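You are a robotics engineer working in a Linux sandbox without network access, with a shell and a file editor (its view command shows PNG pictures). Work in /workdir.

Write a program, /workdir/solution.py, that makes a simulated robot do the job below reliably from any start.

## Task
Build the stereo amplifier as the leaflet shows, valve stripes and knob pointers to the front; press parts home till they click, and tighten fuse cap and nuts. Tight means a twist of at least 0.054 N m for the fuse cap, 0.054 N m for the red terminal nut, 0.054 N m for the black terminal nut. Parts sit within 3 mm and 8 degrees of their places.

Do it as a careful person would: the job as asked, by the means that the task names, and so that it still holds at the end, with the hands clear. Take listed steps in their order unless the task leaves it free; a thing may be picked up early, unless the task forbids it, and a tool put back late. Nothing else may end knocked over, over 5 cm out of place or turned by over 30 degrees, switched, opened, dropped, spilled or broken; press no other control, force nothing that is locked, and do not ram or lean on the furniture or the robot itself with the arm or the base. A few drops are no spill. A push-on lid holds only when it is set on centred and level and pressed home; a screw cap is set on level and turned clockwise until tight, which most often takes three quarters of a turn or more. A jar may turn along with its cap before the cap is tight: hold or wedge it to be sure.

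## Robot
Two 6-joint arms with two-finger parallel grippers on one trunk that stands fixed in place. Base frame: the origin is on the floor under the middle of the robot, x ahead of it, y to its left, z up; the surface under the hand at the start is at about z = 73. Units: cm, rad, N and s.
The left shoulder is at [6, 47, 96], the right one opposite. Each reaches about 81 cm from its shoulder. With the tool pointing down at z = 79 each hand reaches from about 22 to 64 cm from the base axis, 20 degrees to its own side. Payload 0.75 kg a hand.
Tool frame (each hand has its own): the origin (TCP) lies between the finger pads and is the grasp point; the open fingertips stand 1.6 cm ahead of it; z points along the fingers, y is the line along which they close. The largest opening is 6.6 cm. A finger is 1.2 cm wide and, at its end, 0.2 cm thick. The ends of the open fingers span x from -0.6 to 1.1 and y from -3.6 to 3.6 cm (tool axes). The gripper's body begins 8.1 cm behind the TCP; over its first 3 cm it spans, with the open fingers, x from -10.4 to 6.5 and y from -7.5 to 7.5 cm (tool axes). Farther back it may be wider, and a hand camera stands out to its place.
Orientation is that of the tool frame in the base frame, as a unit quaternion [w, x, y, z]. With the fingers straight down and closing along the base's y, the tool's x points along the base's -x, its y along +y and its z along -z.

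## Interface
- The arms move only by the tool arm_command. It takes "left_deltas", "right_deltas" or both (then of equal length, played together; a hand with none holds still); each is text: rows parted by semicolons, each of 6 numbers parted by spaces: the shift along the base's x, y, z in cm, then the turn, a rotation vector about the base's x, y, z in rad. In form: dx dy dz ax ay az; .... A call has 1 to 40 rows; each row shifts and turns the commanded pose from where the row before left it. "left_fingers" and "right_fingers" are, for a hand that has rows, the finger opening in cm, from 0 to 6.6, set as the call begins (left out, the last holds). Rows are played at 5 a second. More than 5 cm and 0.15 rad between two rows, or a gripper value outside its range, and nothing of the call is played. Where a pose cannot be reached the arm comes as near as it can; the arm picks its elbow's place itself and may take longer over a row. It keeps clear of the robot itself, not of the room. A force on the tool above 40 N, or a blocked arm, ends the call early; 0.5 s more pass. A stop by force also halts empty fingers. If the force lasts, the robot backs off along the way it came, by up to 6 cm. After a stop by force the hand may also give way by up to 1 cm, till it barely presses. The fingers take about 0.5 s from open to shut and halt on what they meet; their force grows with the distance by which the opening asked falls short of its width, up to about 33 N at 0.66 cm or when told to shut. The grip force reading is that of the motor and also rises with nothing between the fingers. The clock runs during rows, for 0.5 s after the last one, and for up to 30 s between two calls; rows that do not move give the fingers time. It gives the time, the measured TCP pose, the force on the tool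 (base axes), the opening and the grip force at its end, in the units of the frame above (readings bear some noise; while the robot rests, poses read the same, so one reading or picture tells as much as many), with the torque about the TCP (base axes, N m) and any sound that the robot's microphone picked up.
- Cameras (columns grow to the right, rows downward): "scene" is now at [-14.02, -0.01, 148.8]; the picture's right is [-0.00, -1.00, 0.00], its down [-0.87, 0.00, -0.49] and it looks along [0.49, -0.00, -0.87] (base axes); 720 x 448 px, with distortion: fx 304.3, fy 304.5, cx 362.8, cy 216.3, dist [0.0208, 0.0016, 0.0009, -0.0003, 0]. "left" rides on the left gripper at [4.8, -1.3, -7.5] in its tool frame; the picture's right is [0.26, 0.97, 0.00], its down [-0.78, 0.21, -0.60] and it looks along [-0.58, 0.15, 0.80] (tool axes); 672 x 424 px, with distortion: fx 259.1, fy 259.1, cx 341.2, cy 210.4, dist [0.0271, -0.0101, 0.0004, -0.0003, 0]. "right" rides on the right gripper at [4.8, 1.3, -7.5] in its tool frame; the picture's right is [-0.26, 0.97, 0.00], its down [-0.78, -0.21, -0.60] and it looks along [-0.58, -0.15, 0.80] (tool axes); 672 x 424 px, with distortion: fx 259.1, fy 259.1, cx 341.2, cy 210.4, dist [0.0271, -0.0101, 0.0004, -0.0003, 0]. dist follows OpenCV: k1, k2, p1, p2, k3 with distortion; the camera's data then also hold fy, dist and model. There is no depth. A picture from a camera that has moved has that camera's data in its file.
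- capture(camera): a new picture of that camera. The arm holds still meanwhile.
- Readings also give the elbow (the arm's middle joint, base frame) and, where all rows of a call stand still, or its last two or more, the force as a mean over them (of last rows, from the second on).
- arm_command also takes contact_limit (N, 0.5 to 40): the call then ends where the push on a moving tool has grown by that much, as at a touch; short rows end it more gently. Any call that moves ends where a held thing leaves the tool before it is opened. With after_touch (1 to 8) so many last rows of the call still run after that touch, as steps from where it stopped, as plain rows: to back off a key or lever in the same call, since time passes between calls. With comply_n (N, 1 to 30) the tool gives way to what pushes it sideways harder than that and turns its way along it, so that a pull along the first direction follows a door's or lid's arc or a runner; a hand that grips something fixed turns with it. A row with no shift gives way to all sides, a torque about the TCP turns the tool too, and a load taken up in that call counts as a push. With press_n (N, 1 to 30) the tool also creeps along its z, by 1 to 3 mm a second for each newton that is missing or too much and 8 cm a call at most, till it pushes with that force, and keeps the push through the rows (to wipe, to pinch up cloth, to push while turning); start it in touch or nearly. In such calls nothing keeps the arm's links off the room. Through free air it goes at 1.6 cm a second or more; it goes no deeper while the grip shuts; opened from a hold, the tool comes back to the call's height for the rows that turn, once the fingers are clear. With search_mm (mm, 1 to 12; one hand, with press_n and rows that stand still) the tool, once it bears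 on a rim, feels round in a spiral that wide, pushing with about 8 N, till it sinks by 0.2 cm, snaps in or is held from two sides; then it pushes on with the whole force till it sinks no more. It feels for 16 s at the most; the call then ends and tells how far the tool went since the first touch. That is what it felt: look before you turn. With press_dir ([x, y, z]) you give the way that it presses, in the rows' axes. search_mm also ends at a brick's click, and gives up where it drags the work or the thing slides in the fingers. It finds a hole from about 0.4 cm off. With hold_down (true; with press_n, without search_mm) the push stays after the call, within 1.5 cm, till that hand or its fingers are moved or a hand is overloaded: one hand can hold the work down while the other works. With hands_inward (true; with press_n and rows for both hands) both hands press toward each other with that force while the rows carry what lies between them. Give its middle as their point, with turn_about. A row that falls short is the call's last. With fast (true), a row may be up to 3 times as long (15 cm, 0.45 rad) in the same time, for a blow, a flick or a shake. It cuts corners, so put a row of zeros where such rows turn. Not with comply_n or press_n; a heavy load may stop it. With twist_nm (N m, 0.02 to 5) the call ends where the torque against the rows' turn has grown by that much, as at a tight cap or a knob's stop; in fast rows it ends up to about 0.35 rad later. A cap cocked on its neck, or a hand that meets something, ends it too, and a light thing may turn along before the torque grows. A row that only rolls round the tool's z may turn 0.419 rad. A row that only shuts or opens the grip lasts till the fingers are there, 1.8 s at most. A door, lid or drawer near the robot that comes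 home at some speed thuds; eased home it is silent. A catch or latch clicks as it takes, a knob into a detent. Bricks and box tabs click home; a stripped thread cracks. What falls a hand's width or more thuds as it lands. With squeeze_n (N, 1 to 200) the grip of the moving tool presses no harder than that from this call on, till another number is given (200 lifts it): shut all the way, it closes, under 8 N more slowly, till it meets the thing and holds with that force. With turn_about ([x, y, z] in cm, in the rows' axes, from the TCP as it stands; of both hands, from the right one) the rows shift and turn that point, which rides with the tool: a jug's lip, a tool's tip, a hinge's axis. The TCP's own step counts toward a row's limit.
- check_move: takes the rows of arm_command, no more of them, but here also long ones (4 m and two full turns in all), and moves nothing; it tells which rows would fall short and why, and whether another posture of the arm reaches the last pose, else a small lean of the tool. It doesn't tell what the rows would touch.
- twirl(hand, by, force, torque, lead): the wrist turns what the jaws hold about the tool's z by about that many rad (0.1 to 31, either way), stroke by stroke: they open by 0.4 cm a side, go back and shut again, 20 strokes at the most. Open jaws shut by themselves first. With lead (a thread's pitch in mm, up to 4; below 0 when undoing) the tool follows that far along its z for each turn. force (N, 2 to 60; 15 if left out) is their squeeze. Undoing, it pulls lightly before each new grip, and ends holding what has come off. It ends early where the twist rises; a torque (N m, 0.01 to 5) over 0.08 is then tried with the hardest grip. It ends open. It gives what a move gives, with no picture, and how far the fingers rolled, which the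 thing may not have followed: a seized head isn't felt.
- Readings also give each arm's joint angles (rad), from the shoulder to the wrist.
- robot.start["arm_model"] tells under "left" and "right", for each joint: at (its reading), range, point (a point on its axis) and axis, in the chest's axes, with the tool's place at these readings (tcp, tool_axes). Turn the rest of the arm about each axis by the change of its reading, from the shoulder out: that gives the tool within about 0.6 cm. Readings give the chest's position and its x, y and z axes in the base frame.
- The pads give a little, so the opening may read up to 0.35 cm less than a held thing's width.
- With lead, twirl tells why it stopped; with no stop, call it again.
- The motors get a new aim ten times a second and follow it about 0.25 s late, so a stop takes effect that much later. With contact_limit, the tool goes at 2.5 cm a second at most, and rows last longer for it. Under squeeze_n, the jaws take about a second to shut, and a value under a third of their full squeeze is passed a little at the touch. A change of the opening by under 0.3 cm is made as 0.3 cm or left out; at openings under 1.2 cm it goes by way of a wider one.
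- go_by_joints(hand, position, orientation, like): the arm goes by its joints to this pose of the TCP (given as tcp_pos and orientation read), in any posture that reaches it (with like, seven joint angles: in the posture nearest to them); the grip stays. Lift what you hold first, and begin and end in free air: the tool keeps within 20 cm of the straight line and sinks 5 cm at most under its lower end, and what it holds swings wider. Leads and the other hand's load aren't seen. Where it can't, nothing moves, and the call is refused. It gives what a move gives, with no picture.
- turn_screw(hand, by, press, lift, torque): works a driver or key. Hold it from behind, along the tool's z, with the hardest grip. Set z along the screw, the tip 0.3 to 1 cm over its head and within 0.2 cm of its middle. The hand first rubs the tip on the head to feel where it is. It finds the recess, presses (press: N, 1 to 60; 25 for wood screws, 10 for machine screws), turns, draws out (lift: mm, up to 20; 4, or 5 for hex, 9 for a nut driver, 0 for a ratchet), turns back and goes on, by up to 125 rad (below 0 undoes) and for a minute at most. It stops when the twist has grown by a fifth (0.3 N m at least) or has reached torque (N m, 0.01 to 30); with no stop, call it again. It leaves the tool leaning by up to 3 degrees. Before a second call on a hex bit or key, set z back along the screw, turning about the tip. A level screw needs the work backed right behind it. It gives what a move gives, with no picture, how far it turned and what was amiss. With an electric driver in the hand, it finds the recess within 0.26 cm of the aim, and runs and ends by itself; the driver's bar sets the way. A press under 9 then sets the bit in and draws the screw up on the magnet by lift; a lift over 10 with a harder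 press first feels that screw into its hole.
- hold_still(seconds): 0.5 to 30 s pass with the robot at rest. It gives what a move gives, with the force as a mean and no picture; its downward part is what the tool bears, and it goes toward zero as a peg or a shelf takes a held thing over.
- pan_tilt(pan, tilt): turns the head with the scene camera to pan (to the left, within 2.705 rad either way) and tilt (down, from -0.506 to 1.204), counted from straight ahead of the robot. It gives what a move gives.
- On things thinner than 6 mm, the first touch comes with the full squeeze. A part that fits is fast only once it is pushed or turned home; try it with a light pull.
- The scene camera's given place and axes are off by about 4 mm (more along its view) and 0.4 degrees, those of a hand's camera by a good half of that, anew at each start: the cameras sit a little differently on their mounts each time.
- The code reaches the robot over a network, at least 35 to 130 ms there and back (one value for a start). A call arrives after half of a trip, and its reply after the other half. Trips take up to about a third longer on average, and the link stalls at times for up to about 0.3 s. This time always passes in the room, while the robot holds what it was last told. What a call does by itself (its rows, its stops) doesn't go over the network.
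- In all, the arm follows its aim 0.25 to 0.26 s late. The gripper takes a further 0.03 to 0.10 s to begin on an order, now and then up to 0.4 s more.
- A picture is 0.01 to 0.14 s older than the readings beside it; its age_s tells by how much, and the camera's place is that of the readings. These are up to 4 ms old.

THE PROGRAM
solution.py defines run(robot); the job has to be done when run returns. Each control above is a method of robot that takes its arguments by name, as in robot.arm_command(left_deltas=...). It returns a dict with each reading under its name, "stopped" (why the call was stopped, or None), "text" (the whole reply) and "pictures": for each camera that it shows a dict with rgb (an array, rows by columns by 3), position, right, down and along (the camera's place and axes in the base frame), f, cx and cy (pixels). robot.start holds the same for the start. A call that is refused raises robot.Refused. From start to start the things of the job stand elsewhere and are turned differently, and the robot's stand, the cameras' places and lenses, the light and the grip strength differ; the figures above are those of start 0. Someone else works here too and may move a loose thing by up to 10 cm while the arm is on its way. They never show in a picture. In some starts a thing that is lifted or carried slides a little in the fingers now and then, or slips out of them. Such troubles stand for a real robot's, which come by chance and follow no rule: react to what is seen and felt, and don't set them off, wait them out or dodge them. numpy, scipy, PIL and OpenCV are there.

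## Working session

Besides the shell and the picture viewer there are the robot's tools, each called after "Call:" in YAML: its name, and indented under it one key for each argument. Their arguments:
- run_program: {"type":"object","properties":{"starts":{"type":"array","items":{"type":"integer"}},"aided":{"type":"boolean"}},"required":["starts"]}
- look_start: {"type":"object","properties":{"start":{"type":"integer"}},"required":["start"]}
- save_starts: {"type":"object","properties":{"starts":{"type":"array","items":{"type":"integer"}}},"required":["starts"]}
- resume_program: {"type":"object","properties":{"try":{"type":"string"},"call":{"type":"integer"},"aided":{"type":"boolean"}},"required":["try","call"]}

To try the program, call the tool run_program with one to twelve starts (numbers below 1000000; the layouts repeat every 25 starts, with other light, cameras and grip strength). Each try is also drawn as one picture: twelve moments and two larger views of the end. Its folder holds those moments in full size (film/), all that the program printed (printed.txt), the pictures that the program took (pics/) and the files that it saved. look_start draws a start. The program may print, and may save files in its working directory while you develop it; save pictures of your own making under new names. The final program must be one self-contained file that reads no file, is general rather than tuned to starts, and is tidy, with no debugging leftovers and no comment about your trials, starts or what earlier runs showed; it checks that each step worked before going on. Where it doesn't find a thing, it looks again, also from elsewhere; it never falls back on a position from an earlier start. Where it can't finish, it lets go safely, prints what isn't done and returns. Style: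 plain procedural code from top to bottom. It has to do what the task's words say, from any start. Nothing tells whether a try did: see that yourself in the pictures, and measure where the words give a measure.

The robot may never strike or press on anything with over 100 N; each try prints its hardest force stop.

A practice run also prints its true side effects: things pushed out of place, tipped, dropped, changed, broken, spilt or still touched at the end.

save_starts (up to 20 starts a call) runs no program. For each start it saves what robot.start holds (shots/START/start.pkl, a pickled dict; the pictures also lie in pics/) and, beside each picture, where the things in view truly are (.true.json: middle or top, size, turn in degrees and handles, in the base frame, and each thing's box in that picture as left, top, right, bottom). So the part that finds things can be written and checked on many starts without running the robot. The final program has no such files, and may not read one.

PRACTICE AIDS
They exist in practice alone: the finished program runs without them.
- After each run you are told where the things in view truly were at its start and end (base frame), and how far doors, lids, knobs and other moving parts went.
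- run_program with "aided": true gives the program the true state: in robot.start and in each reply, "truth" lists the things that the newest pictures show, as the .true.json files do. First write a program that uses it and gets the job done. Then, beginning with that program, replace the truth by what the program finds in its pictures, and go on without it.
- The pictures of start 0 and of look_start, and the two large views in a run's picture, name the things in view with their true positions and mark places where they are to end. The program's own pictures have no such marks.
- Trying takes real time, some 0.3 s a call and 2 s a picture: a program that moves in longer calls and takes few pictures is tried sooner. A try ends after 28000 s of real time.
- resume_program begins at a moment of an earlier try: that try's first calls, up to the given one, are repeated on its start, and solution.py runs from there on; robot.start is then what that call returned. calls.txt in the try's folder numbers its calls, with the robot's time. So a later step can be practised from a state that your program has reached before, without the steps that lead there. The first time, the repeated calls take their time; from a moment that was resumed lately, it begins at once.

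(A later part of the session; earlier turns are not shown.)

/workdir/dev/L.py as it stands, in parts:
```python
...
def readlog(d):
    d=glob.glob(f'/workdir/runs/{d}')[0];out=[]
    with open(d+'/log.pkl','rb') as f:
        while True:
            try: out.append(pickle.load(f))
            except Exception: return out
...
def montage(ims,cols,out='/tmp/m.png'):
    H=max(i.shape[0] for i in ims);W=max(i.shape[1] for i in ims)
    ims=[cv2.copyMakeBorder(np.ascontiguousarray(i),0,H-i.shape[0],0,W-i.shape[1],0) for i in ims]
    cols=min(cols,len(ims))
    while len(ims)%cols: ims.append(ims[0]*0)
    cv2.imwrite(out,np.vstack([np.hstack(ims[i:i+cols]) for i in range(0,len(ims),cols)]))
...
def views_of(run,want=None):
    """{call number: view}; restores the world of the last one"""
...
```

```bash
cd /workdir && cat dev/L.py dev/x.py dev/t.py dev/e.py dev/sub.py dev/dims.py dev/show.py dev/close.py; cat solution.py; ls runs
```

```text
import glob,pickle,sys,os,time
for _f in sorted(glob.glob('/workdir/src/[0-8]*.py')): exec(compile(open(_f).read(),_f,'exec'))
np.set_printoptions(precision=3,suppress=True,linewidth=170)
def rpose(r,h):
    q=r[h+'_orientation']
    return frame(r[h+'_tcp_pos'],Rotation.from_quat([q[1],q[2],q[3],q[0]]).as_matrix())
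def rq(r,h): return np.delete(r[h+'_joint angles'],2)
def cpose(c):
    u,_,v=np.linalg.svd(np.column_stack([c['right'],c['down'],c['along']])); return frame(c['position'],u@v)
def grid(im,x0,y0,sc,step=50):
    im=cv2.resize(im,None,fx=sc,fy=sc,interpolation=cv2.INTER_CUBIC)
    for x in range(0,800,step):
        u=int((x-x0+.5)*sc); cv2.line(im,(u,0),(u,8),(0,255,255),1); cv2.putText(im,str(x),(u+2,18),0,.4,(0,255,255))
        for y in range(0,500,step): cv2.drawMarker(im,(u,int((y-y0+.5)*sc)),(0,255,255),0,4)
    for y in range(0,500,step):
        v=int((y-y0+.5)*sc); cv2.putText(im,str(y),(2,v+4),0,.4,(0,255,255))
    return im
def fq(r,h):
    q0=rq(r,h);q=q0.copy()
    T,P,A=arm_chain(h,q);J=np.c_[np.cross(A,T[:3,3]-P),A].T;Je=(np.cross(A,P[2]-P)*(np.arange(6)<2)[:,None]).T
    w=1/np.repeat([.004,.0006,.0005,.0005,.004],3)
    b=np.r_[difference(rpose(r,h),T),np.zeros(6),r[h+'_elbow']-P[2]];M=np.vstack([J,np.eye(6),Je])
    d=np.linalg.lstsq(M*w[:,None],b*w,rcond=None)[0]
    return q+d
exec(open('/workdir/dev/old.py').read())
def readlog(d):
    d=glob.glob(f'/workdir/runs/{d}')[0];out=[]
    with open(d+'/log.pkl','rb') as f:
        while True:
            try: out.append(pickle.load(f))
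            except Exception: return out
def pic(e):
    p=list(e[3]['pictures'].values())[0];return dict(p,rgb=cv2.imdecode(p['rgb'],1))
def tri(pairs):
    A=np.zeros((3,3));b=np.zeros(3)
    for v,p in pairs:
        d=unit(rays(v,p));M=np.eye(3)-np.outer(d,d);A+=M;b+=M@v['pose'][:3,3]
    return np.linalg.solve(A,b)
def draw(v,points,sc=2,col=(255,0,255),im=None):
    if im is None: im=cv2.resize(v['image'].clip(0,255).astype('uint8')[:,:,::-1],None,fx=sc,fy=sc,interpolation=cv2.INTER_CUBIC)
    for p in project(v,points): cv2.circle(im,tuple(((p+.5)*sc*16-8).astype(int)),12,col,-1,cv2.LINE_AA,4)
    return im
def montage(ims,cols,out='/tmp/m.png'):
    H=max(i.shape[0] for i in ims);W=max(i.shape[1] for i in ims)
    ims=[cv2.copyMakeBorder(np.ascontiguousarray(i),0,H-i.shape[0],0,W-i.shape[1],0) for i in ims]
    cols=min(cols,len(ims))
    while len(ims)%cols: ims.append(ims[0]*0)
    cv2.imwrite(out,np.vstack([np.hstack(ims[i:i+cols]) for i in range(0,len(ims),cols)]))
def restore(d):
    WORLD['bench']=d['bench'];WORLD['fixtures']=placed(bench_model(),d['bench']);WORLD['surroundings']=surroundings_model()
    for h in SIDE: ARMS[h]=dict({'local error':np.eye(4)},load=None,**d['arms'][h])
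    WORLD['parts']=[dict(new_part(n,p),hand=h,fitted=f) for n,p,h,f in d['parts']]
    for p in WORLD['parts']:
        if p['hand']: ARMS[p['hand']]['load']=p
def views_of(run,want=None):
    """{call number: view}; restores the world of the last one"""
    log=readlog(run);out={}
    for a,e in zip(log,log[1:]):
        if e[1]=='v' and (want is None or e[0] in want):
            v=make_view(pic(a));d=e[2];restore(d);h=d['hand']
            v.update(hand=h,pose=camera_slopes(h,ARMS[h]['q'])[0]);mark_robot(v)
            v.update(pose=d['pose'],match=d['match'],state=d,n=e[0],truth=a[3].get('truth'),q=ARMS[h]['q']);out[e[0]]=v
    return out
def crop(v,c,r,size=300,points=None,gain=1,label=None,up=Z):
    """an upright, centred crop of radius r cm round the point c"""
    eye=v['pose'][:3,3];z=unit(c-eye);x=unit(np.cross(z,up));d=np.linalg.norm(c-eye)
    w=dict(pose=frame(eye,np.c_[x,np.cross(z,x),z]),f=np.ones(2)*size/2/r*d,centre=np.ones(2)*(size-1)/2)
    g=np.mgrid[:size,:size].T.astype(float);m=project(v,eye+10*rays(w,g)).astype('f4')
    im=cv2.remap(v['image'],m,None,cv2.INTER_CUBIC).clip(0,255)
    im=np.ascontiguousarray((255*(im/255)**(1/gain)).astype('uint8')[:,:,::-1])
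    for P,col in zip(points or [],((255,0,255),(0,255,0),(0,255,255))):
        for p in project(w,P): cv2.circle(im,tuple((p*16).astype(int)),8,col,-1,cv2.LINE_AA,4)
    cv2.putText(im,str(v.get('n','') if label is None else label),(2,12),0,.4,(0,255,255));return im
def closeups(name):
    C=[c for c in pickle.load(open('/tmp/close.pkl','rb')) if any(n in c['name'] for n in name.split('|'))]
    for c in C:
        for v in c['views']: v['image']=v['image'].astype('f4')
    return C
import os
os.environ['OMP_NUM_THREADS']='1';os.environ['OPENBLAS_NUM_THREADS']='1'
import L
from L import *
cv2.setNumThreads(1)
DOWN=np.diag([-1.,1,-1])
def rv(*a): return rot(np.radians(a))
class Rec:
    """records every call; pictures are kept as PNG bytes"""
    def __init__(s,robot):
        s.robot=robot; s.start=robot.start; s.Refused=robot.Refused; s.n=0; s.f=open('log.pkl','wb'); s.put('start',{},robot.start); s.truth=robot.start.get('truth')
    def put(s,name,k,r):
        r=dict(r); r['pictures']={c:dict(p,rgb=cv2.imencode('.png',p['rgb'],[16,1])[1]) for c,p in r.get('pictures',{}).items()}
        pickle.dump((s.n,name,k,r),s.f); s.f.flush()
    def note(s,name,data): pickle.dump((s.n,name,data,{}),s.f); s.f.flush()
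    def __getattr__(s,name):
        def f(**k):
            r=getattr(s.robot,name)(**k); s.n+=1; s.put(name,k,r); s.last=r
            if r.get('truth'): s.truth=r['truth']
            x=[l for l in r['text'].split('\n') if not l.startswith(('left_','right_','t:','chest','head','left joints','right joints','taken','stops so far'))]
            if x: print(f'   [{s.n}]',x)
            return r
        return f
_take=L.take_view
def take_view(h):
    v=_take(h);R=WORLD['robot'];v['n']=R.n
    R.note('v',dict(pose=v['pose'],hand=h,match=v['match'],bench=WORLD['bench'],arms={k:{x:a[x] for x in ('q','opening','errors','stated mount','local error')} for k,a in ARMS.items()},
        parts=[(p['name'],p['pose'],p['hand'],p['fitted']) for p in WORLD['parts']]))
    return v
L.take_view=take_view
"""worlds from the truth files"""
from L import *
import json
def stand(s):
    t=truth_of(s);f=[x for x in t if x['name']=='cartridge fuse'][0]['centre'];return np.array([f[0]-7.3,f[1]+35.5,79.2])
def truth_of(s):
    t={}
    for f in glob.glob(f'/workdir/shots/{s}/pics/*.true.json'):
        for x in json.load(open(f))['things']: t[(x['name'],tuple(x['centre']))]=x
    return list(t.values())
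def true_pose(x,flip=0):
    k=KINDS[x['name']];R=rot(np.radians(x['yaw']+90)*Z)
    if x['tilt']>5: R=rot(np.radians(x['yaw']+90+180*flip)*Z)@rot(np.radians(x['tilt'] if x['name']!='output transformer' or x['tilt']<40 else 90)*Y)
    return frame(x['centre'],R)@frame(-Z*(k['top']+k['foot'])/2)
def set_bench(c):
    WORLD['bench']=frame(c);WORLD['fixtures']=placed(bench_model(),WORLD['bench']);WORLD['surroundings']=surroundings_model()
def world(s,flip=0):
    import types
    set_up_arms(types.SimpleNamespace(start=pickle.load(open(f'/workdir/shots/{s}/start.pkl','rb'))))
    set_bench(stand(s));WORLD['parts']=[new_part(x['name'],true_pose(x,flip)) for x in truth_of(s)]
def pitch_of(g): return np.degrees(np.arctan2(g[2,0],-g[2,2]))
if __name__=='__main__':
  for s in map(int,sys.argv[1:]):
    world(s,s%2);o=[];t=time.time()
    for name,seat in STEPS:
        c=[(plan_transfer(p,on_bench(seat)),p) for p in WORLD['parts'] if p['name']==name and not p['fitted']]
        if not c: continue
        pl,p=min(c,key=lambda a:a[0]['cost'] if a[0] else 1e9);w=name.split()[-1][:5]+(':%.0f'%pl['cost'] if pl else ':NONE')
        for i in range(5):
            if not pl: break
            w+=' %s%.0f'%(pl['hand'][0].upper(),pitch_of(pl['grasp']));p['pose']=pl['place']
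            if pl['last']: break
            pl=plan_transfer(p,on_bench(seat))
        p.update(pose=on_bench(seat),fitted=True);o.append(w)
    print(s,stand(s)[0],'%.0fs'%(time.time()-t),' | '.join(o))
from x import *
from t import *
def start_no(): return int(os.getcwd().split('start')[-1].split('_')[0])
def calibrate():
    c=WORLD['bench'][:3,3]
    for h in SIDE: drive(h,[home_joints(h)])
    for h,sg in SIDE.items():
        for p,yaw,tilt in (((-3,10,15),-40,0),((-3,8,12),-80,-15),((-6,12,12),-130,0),((-3,14,11),-50,-30),((-6,8,14),-50,-55),((-5,10,12),120,45),((0,30,15),90,0),((-3,34,13),10,10),((-8,30,12),-100,0)):
            if travel(h,joints_for(h,frame(c+np.multiply(p,[1,sg,1]),rv(0,0,yaw*sg)@rv(0,tilt,0)@DOWN))): take_view(h)
        go_home(h)
def pick(part,h,grasp,sq=200):
    tool=part['pose']@grasp;P=pinch_point(part)
    if not travel(h,joints_for(h,shifted(tool,2.5*Z)),2*(part['radius']+FINGER_GAP)): print('no way');return False
    m=lower(h,P,apply(tool,P),(1.2,.4,0),.07)
    r=command(h,[STILL]*5,fingers=0,squeeze_n=sq)
    print('pick',part['name'],h,'%.0f'%pitch_of(grasp),m.round(2),difference(tool,true_tool(h))[3:],r[h+'_opening'],r[h+'_grasp_force'])
    part.update(pose=inverse(true_tool(h))@part['pose'],hand=h);ARMS[h]['load']=part
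    part['pose'][1,3]-=apply(part['pose'],Z*part['grip'])[1]
    lift(h,4);return True
def watch(h,point):
    best=None;model=all_obstacles(h)
    for d in (13,16,20,25):
      for el in (15,25,35):
        for az in range(0,360,15):
          for roll in (0,180):
            R=rv(0,0,az)@rv(0,90-el,0)@DOWN@rv(0,0,roll)@rv(0,15,0)
            T=frame(point,R)@frame(-(np.array([4.8,-1.3*SIDE[h],-7.5])+d*unit(np.array([-.26,.1*SIDE[h],.96]))))
            q=joints_for(h,T,.1);c=posture_cost(q)*.5+d/4+el/20+.1*np.abs(q-ARMS[h]['q']).max()
            if np.isfinite(c) and (best is None or c<best[0]) and room(model,arm_balls(h,q,6.6),3).min()>2: best=(c,q)
    return best and travel(h,best[1],6.6)
def say(tag,h,part,seat):
    R=WORLD['robot'];r=R.last;d=difference(part_pose(part),seat)
    print(' ',R.n,tag,(d[:3]*10).round(1),np.degrees(d[3:]).round(1),r[h+'_force'],r[h+'_torque'],r[h+'_opening'])
def look(h,part):
    R=WORLD['robot'];v=take_view(h);R.note('view',dict(pose=v['pose'],part=part_pose(part),name=part['name'],hand=h))
    t=min(R.truth,key=lambda x:np.linalg.norm(x['centre']-middle_of(part)));print('  view',R.n,h,'%.2f'%v['match'],t['name'],(t['centre']-WORLD['bench'][:3,3]).round(2),t['yaw'],t['tilt'],t['foot_top_z'])
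def sub(f,a,b,n=1):
    f='/workdir/src/'+f if '/' not in f else f
    import glob;f=glob.glob(f+'*')[0]
    s=open(f).read();assert a in s,(f,a);open(f,'w').write(s.replace(a,b) if n==0 else s.replace(a,b,n))
def fn(f,name,text):
    """replaces a whole function"""
    import glob,re;f=glob.glob('/workdir/src/'+f+'*')[0];s=open(f).read()
    i=s.index('def '+name+'(');m=re.search(r'\n\n\n\S',s[i:]);j=i+m.start()+3 if m else len(s)
    open(f,'w').write((s[:i]+(text.strip('\n')+'\n\n\n' if text else '')+s[j:]).rstrip('\n')+'\n')
"""fits the numbers marked with ~ in a model's text to the close-ups"""
from L import *
import re
BLUE, CREAM, GREEN, IRON, MICA, EBONY, GOLD = (50, 80, 165), (240, 225, 190), (40, 150, 55), (85, 85, 92), (150,150,150), (60,50,48), (200,160,60)
M={
'fuse cap':'[cylinder(0,0,0,~2.5,~.97,BLACK),cylinder(0,0,-.01,0,~.6,HOLE)]',
'red terminal':'[cylinder(0,0,~.3,~1.6,~.88,RED),cylinder(0,0,0,.31,~.62,RED),cylinder(0,0,1.6,1.65,~.26,HOLE)]',
'black terminal':'[cylinder(0,0,~.3,~1.6,~.88,BLACK),cylinder(0,0,0,.31,~.62,BLACK),cylinder(0,0,-.01,0,~.26,HOLE)]',
'jewel':'[cylinder(0,0,0,~.9,~.9,SHINY),cylinder(0,0,~-.6,0,~.45,SHINY),lathed([(.85,~.72),(~1.35,~.55),(~1.6,.1)],GREEN)]',
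'cartridge':'[cylinder(0,0,~2.55,~3.2,~.31,SHINY),cylinder(0,0,.65,2.55,~.28,SHINY),cylinder(0,0,0,.65,.31,SHINY)]',
'knob':'[lathed([(0,~1.44),(~2.0,~1.38)],CREAM),box(~-.8,0,2.06,2.07,~1.2,~.24,BLACK)]',
'capacitor':'[cylinder(0,0,0,~5.75,~1.5,BLUE,fillet=.15),cylinder(0,0,5.8,5.81,~1.25,WHITE)]',
'shield':'[cylinder(0,0,0,~6.28,~1.4,SHINY),cylinder(0,0,-.01,0,~1.25,BLACK),cylinder(0,0,6.33,6.34,~.55,BLACK)]',
'transformer':'[box(0,0,0,~5.0,~5.2,~5.2,IRON,fillet=.3),box(0,0,5.15,5.16,~.5,~4.2,GOLD)]+[cylinder(0,y*~1.5,~-1.1,0,~.18,BRASS) for y in (-1,1)]',
'small':'[lathed([(~4,~1.03),(~4.6,~.72),(~4.95,~.25)],SHINY),box(0,0,.65,3.25,~.7,~1.25,IRON,weight=.5),cylinder(0,0,0,4,~1.03,GLASS,weight=.5),box(~-1.06,0,.1,~1.85,.02,~.4,SHINY,weight=.3)]+[cylinder(0,0,z,z+.03,~.83,SHINY,weight=.5) for z in (~.6,~3.3)]',
'output valve':'[cylinder(0,0,0,~2,~1.55,EBONY),lathed([(~7.2,~1.47),(~7.95,~1.2),(~8.25,~.5)],SHINY),box(0,0,2.9,6.2,~1,~1.8,IRON,weight=.5),cylinder(0,0,2,7.2,~1.45,GLASS,weight=.5),box(-1.58,0,~.1,~1.95,.02,~.45,WHITE)]+[cylinder(0,0,z,z+.03,~1.2,SHINY,weight=.5) for z in (~2.8,~6.3)]',
'rectifier':'[cylinder(0,0,0,~2,~1.55,BROWN),lathed([(~7.6,~1.62),(~8.8,~1.),(~9.25,~.3)],SHINY),box(0,0,2.9,6.8,~1,~1.8,IRON,weight=.5),lathed([(2,~1.4),(~4.7,~2.),(~6.,~1.98),(7.6,1.62)],GLASS,weight=.5),box(-1.58,0,~.1,~1.95,.02,~.45,WHITE)]+[cylinder(0,0,z,z+.03,~1.2,SHINY,weight=.5) for z in (~2.8,~6.9)]',
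}
def edges_of(v,m,pose,oth,gap=3):
    g=m['colour'][:,0]==-2;m=placed(m,pose)
    return joined([outline(v,dict(m,weight=m['weight']*g),oth,gap),outline(v,dict(m,weight=m['weight']*~g,centre=m['centre']+1e3*g[:,None]),oth,gap)])
ims=[];ALL=closeups('|'.join(sys.argv[1:]))
for name in sys.argv[1:]:
    txt=M[name];p0=np.array([float(x) for x in re.findall(r'~(-?[\d.]+)',txt)]);p=p0.copy();n=len(p)
    def text(p,f='%.6f'): it=iter(p);return re.sub(r'~-?[\d.]+',lambda m:f%next(it),txt)
    model=lambda p:joined(eval(text(p)))
    C=[c for c in ALL if name in c['name']][:6];m=model(p);mid=Z*((m['centre']+m['half'])[:,2].max()+(0 if 'valve' in C[0]['name'] else (m['centre']-m['half'])[:,2].min()))/2
    for c in C:
        restore(c['views'][0]['state']);k=KINDS[c['name']];me=[q for q in WORLD['parts'] if np.allclose(q['pose'],c['pose'])][0];c['oth']=joined([WORLD['fixtures'],parts_model(me)])
        ctr=c['pose']@frame(Z*(k['top']+k['foot'])/2) if 'valve' not in c['name'] or 'shield' in name else c['pose']@frame(mid)
        H=[ctr@turned(a,X)@turned(b,Z)@frame(-mid) for a in ((0,np.pi) if abs(ctr[2,2])<.5 else (0,)) for b in ((0,np.pi/2) if 'trans' in name else (0,))]
        c['pose']=max(H,key=lambda T:sum(find_edges(v,e,4)['weight'].sum()-.5*e['weight'].sum() for v in c['views'] for e in [edges_of(v,m,T,c['oth'])]))
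    for span,free in ((7,0),(4,0),(4,1),(3,1),(2,1),(2,1)):
        m=model(p);dm=[model(p+1e-3*d) for d in np.eye(n)];A=np.diag(np.r_[np.ones(n)/(.15 if free else 1e-4)**2,np.tile(np.repeat([.2,.03],3)**-2,len(C))]);b=np.zeros(len(A));b[:n]=(p0-p)/.15**2;sc=[]
        for i,c in enumerate(C):
            got=tot=0;Ai=0;bi=0
            for v in c['views']:
                ex=edges_of(v,m,c['pose'],c['oth']);e=find_edges(v,ex,span);miss,sl=edge_errors(v,e);s=e['solid']
                u=(apply(inverse(c['pose']),e['point'])-m['centre'][s])/m['half'][s];u[:,:2]/=1+m['taper'][s,None]*u[:,2:]
                P=lambda m:m['centre'][s]+m['half'][s]*u*(1+m['taper'][s,None]*u[:,2:]*(1,1,0))
                J=np.zeros((len(s),len(A)));J[:,:n]=np.array([np.sum((P(d)-P(m))@c['pose'][:3,:3].T*sl,1)*1e3 for d in dm]).T
                J[:,n+6*i:n+6*i+6]=np.c_[sl,np.cross(e['point']-c['pose'][:3,3],sl)];w=e['weight']*trust(miss,.5*span+.3)
                Ai=Ai+J.T@(J*w[:,None]);bi=bi+J.T@(w*miss);got+=np.sum(e['weight']*trust(miss,1.5));tot+=ex['weight'].sum()
            sc.append(got/tot);k=1 if got/tot>.25 or not free else .01;A+=Ai*k;b+=bi*k
        x=np.linalg.solve(A,b);p+=x[:n]
        for i,c in enumerate(C): c['pose']=nudged(c['pose'],x[n+6*i:n+6*i+6])
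    print(name,text(p,'%.2f'),'\n   ',np.round(sc,2),'z',np.round([c['pose'][2,3] if abs(c['pose'][2,2])>.9 else apply(c['pose'],mid)[2] for c in C],2),[apply(inverse(c['views'][0]['state']['bench']),c['pose'][:3,3])[:2].round(2).tolist() for c in C if name in ('small','output valve','rectifier','cartridge')])
    c=C[int(np.argmax(sc))]
    ims+=[crop(v,apply(c['pose'],mid),np.abs(np.r_[mid[2],m['half'][0,0]*1.4]).max()*1.2+.2,300,[edges_of(v,model(p),c['pose'],c['oth'])['point']],1.3) for v in c['views'][:2]]
montage(ims,4)
from L import *
ims=[];C=closeups('|'.join(a.split(',')[0] for a in sys.argv[2:]))
for a in sys.argv[2:]:
    name,i,r,g=a.split(',');c=[c for c in C if name in c['name']][int(i)]
    ims+=[crop(v,apply(c['pose'],Z*(KINDS[c['name']]['top']+KINDS[c['name']]['foot']*('jewel' in name))/2),float(r),int(sys.argv[1]),gain=float(g),label=f"{c['start']}:{v['n']}") for v in c['views']]
montage(ims,4)
"""close-ups of run 010 with final camera poses -> /tmp/close.pkl"""
from x import *
out=[]
for s in (4,12,19,0):
    V=views_of(f'010_start{s}');E=pickle.load(open(f'/tmp/E{s}.pkl','rb'))
    for e in readlog(f'010_start{s}'):
        if e[1]=='close':
            vs=[]
            for n in e[2]['views']:
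                v=V[n];restore(v['state']);h=v['hand'];ARMS[h]['errors']=E[h];g=v['pose']=camera_slopes(h,v['q'])[0]
                if align(v,WORLD['fixtures'],parts_model(),(4,2.5),VIEW_DOUBT)['match']<.45: v['pose']=g
                if v['q'][2]>.66 or s!=12: vs.append(dict(v,image=v['image'].round().astype('uint8'),**{'robot depth':v['robot depth'].astype('f2')}))
            out.append(dict(e[2],start=s,views=vs))
pickle.dump(out,open('/tmp/close.pkl','wb'))
import sys; sys.path.insert(0,'/workdir/dev')
from e import *
def run(robot):
    sys.stdout=open('/tmp/out.txt','w',1)
    R=Rec(robot);h='left'
    D=pickle.load(open('/tmp/010_start12.pkl','rb'));restore(D[-1]['state']);WORLD.update(robot=R,clicks=0)
    r=R.hold_still(seconds=.5) if 'left_joint angles' not in robot.start else robot.start
    note_readings(r);a=ARMS[h];a['slack']=usual_slack(h,a['q']);a['aim']=a['q']+a['slack'].mean(0)+[0,.02,0,0,0,0];a['heading']=np.zeros(6)
    def see(tag):
        v=make_view(R.capture(camera=h)['pictures'][h]);g=camera_slopes(h,a['q'])[0];v.update(pose=g,hand=h);mark_robot(v)
        t=align(v,WORLD['fixtures'],parts_model(),(14,9,6,4,2.5,2.5),np.diag(np.repeat([.5,.004],3)**2))
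        print(tag,a['q'].round(3),'%.2f'%t['match'],(difference(v['pose'],g)*np.repeat([10,1e3],3)).round(1))
    drive(h,rising(h,a['q'],12)[1:],rest=2);see('up')
    for q in ([.15,.92,.6,.35,1.41,2.8],[.15,.92,.6,.35,1.7,0],[.65,.9,.6,0,1.6,2.8],[.65,.55,1.3,0,1.0,2.8]):
        q=np.array(q);print()
        for j,d,pace in ((0,.1,1),(0,-.1,1),(0,.04,.1),(0,-.04,.1),(3,.2,1),(3,-.2,1)):
            g=q.copy();g[j]+=d;drive(h,[g],rest=1);drive(h,[q],rest=2,pace=pace);see(f'from j{j} {d:5} {pace:3}')
002_start1
003_start0
004_start1
004_start2
004_start3
005_start0
005_start12
005_start4
006_start4
007_start12
007_start4
008_start0
008_start4
009_start12
009_start18
009_start5
009_start9
010_start0
010_start12
010_start19
010_start4
011_start12
012_start12
```

```bash
cd /workdir/dev && ls /tmp/*.pkl; cat > /tmp/a.py <<'E'
import sys;sys.path.insert(0,'/workdir/dev')
from L import *
log=readlog('010_start0')
print([(e[0],e[1]) for e in log if e[1] not in ('arm_command','capture','v')][:10])
ns=[e[0] for e in log if e[1]=='v'];print(ns)
V=views_of('010_start0',ns[12:26])
montage([cv2.resize(v['image'].astype('uint8')[:,:,::-1],None,fx=.6,fy=.6,interpolation=cv2.INTER_AREA) for v in V.values()],4)
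E
python3 /tmp/a.py
```

```text
/tmp/010_start0.pkl
/tmp/010_start12.pkl
/tmp/010_start19.pkl
/tmp/010_start4.pkl
/tmp/D.pkl
/tmp/E0.pkl
/tmp/E12.pkl
/tmp/E19.pkl
/tmp/E4.pkl
/tmp/P.pkl
/tmp/V.pkl
/tmp/close.pkl
/tmp/crops.pkl
[(0, 'start'), (1, 'pan_tilt'), (69, 'close'), (78, 'close'), (86, 'close'), (94, 'close'), (103, 'close'), (112, 'close'), (121, 'close'), (129, 'close')]
[6, 8, 10, 12, 14, 16, 19, 21, 23, 26, 28, 30, 33, 35, 37, 39, 41, 43, 45, 48, 50, 52, 54, 56, 58, 60, 63, 65, 67, 69, 71, 73, 75, 78, 80, 82, 84, 86, 88, 90, 92, 94, 96, 98, 101, 103, 105, 108, 110, 112, 114, 116, 118, 121, 123, 125, 127, 129, 132, 134, 136, 138, 140, 142, 144, 146, 149, 151, 153, 155, 157, 159, 161, 163, 165, 167, 169, 172, 174, 176, 178, 180, 182, 185, 187, 189, 191, 193, 195, 197, 199, 201, 203, 206, 208, 210, 212, 214]
```

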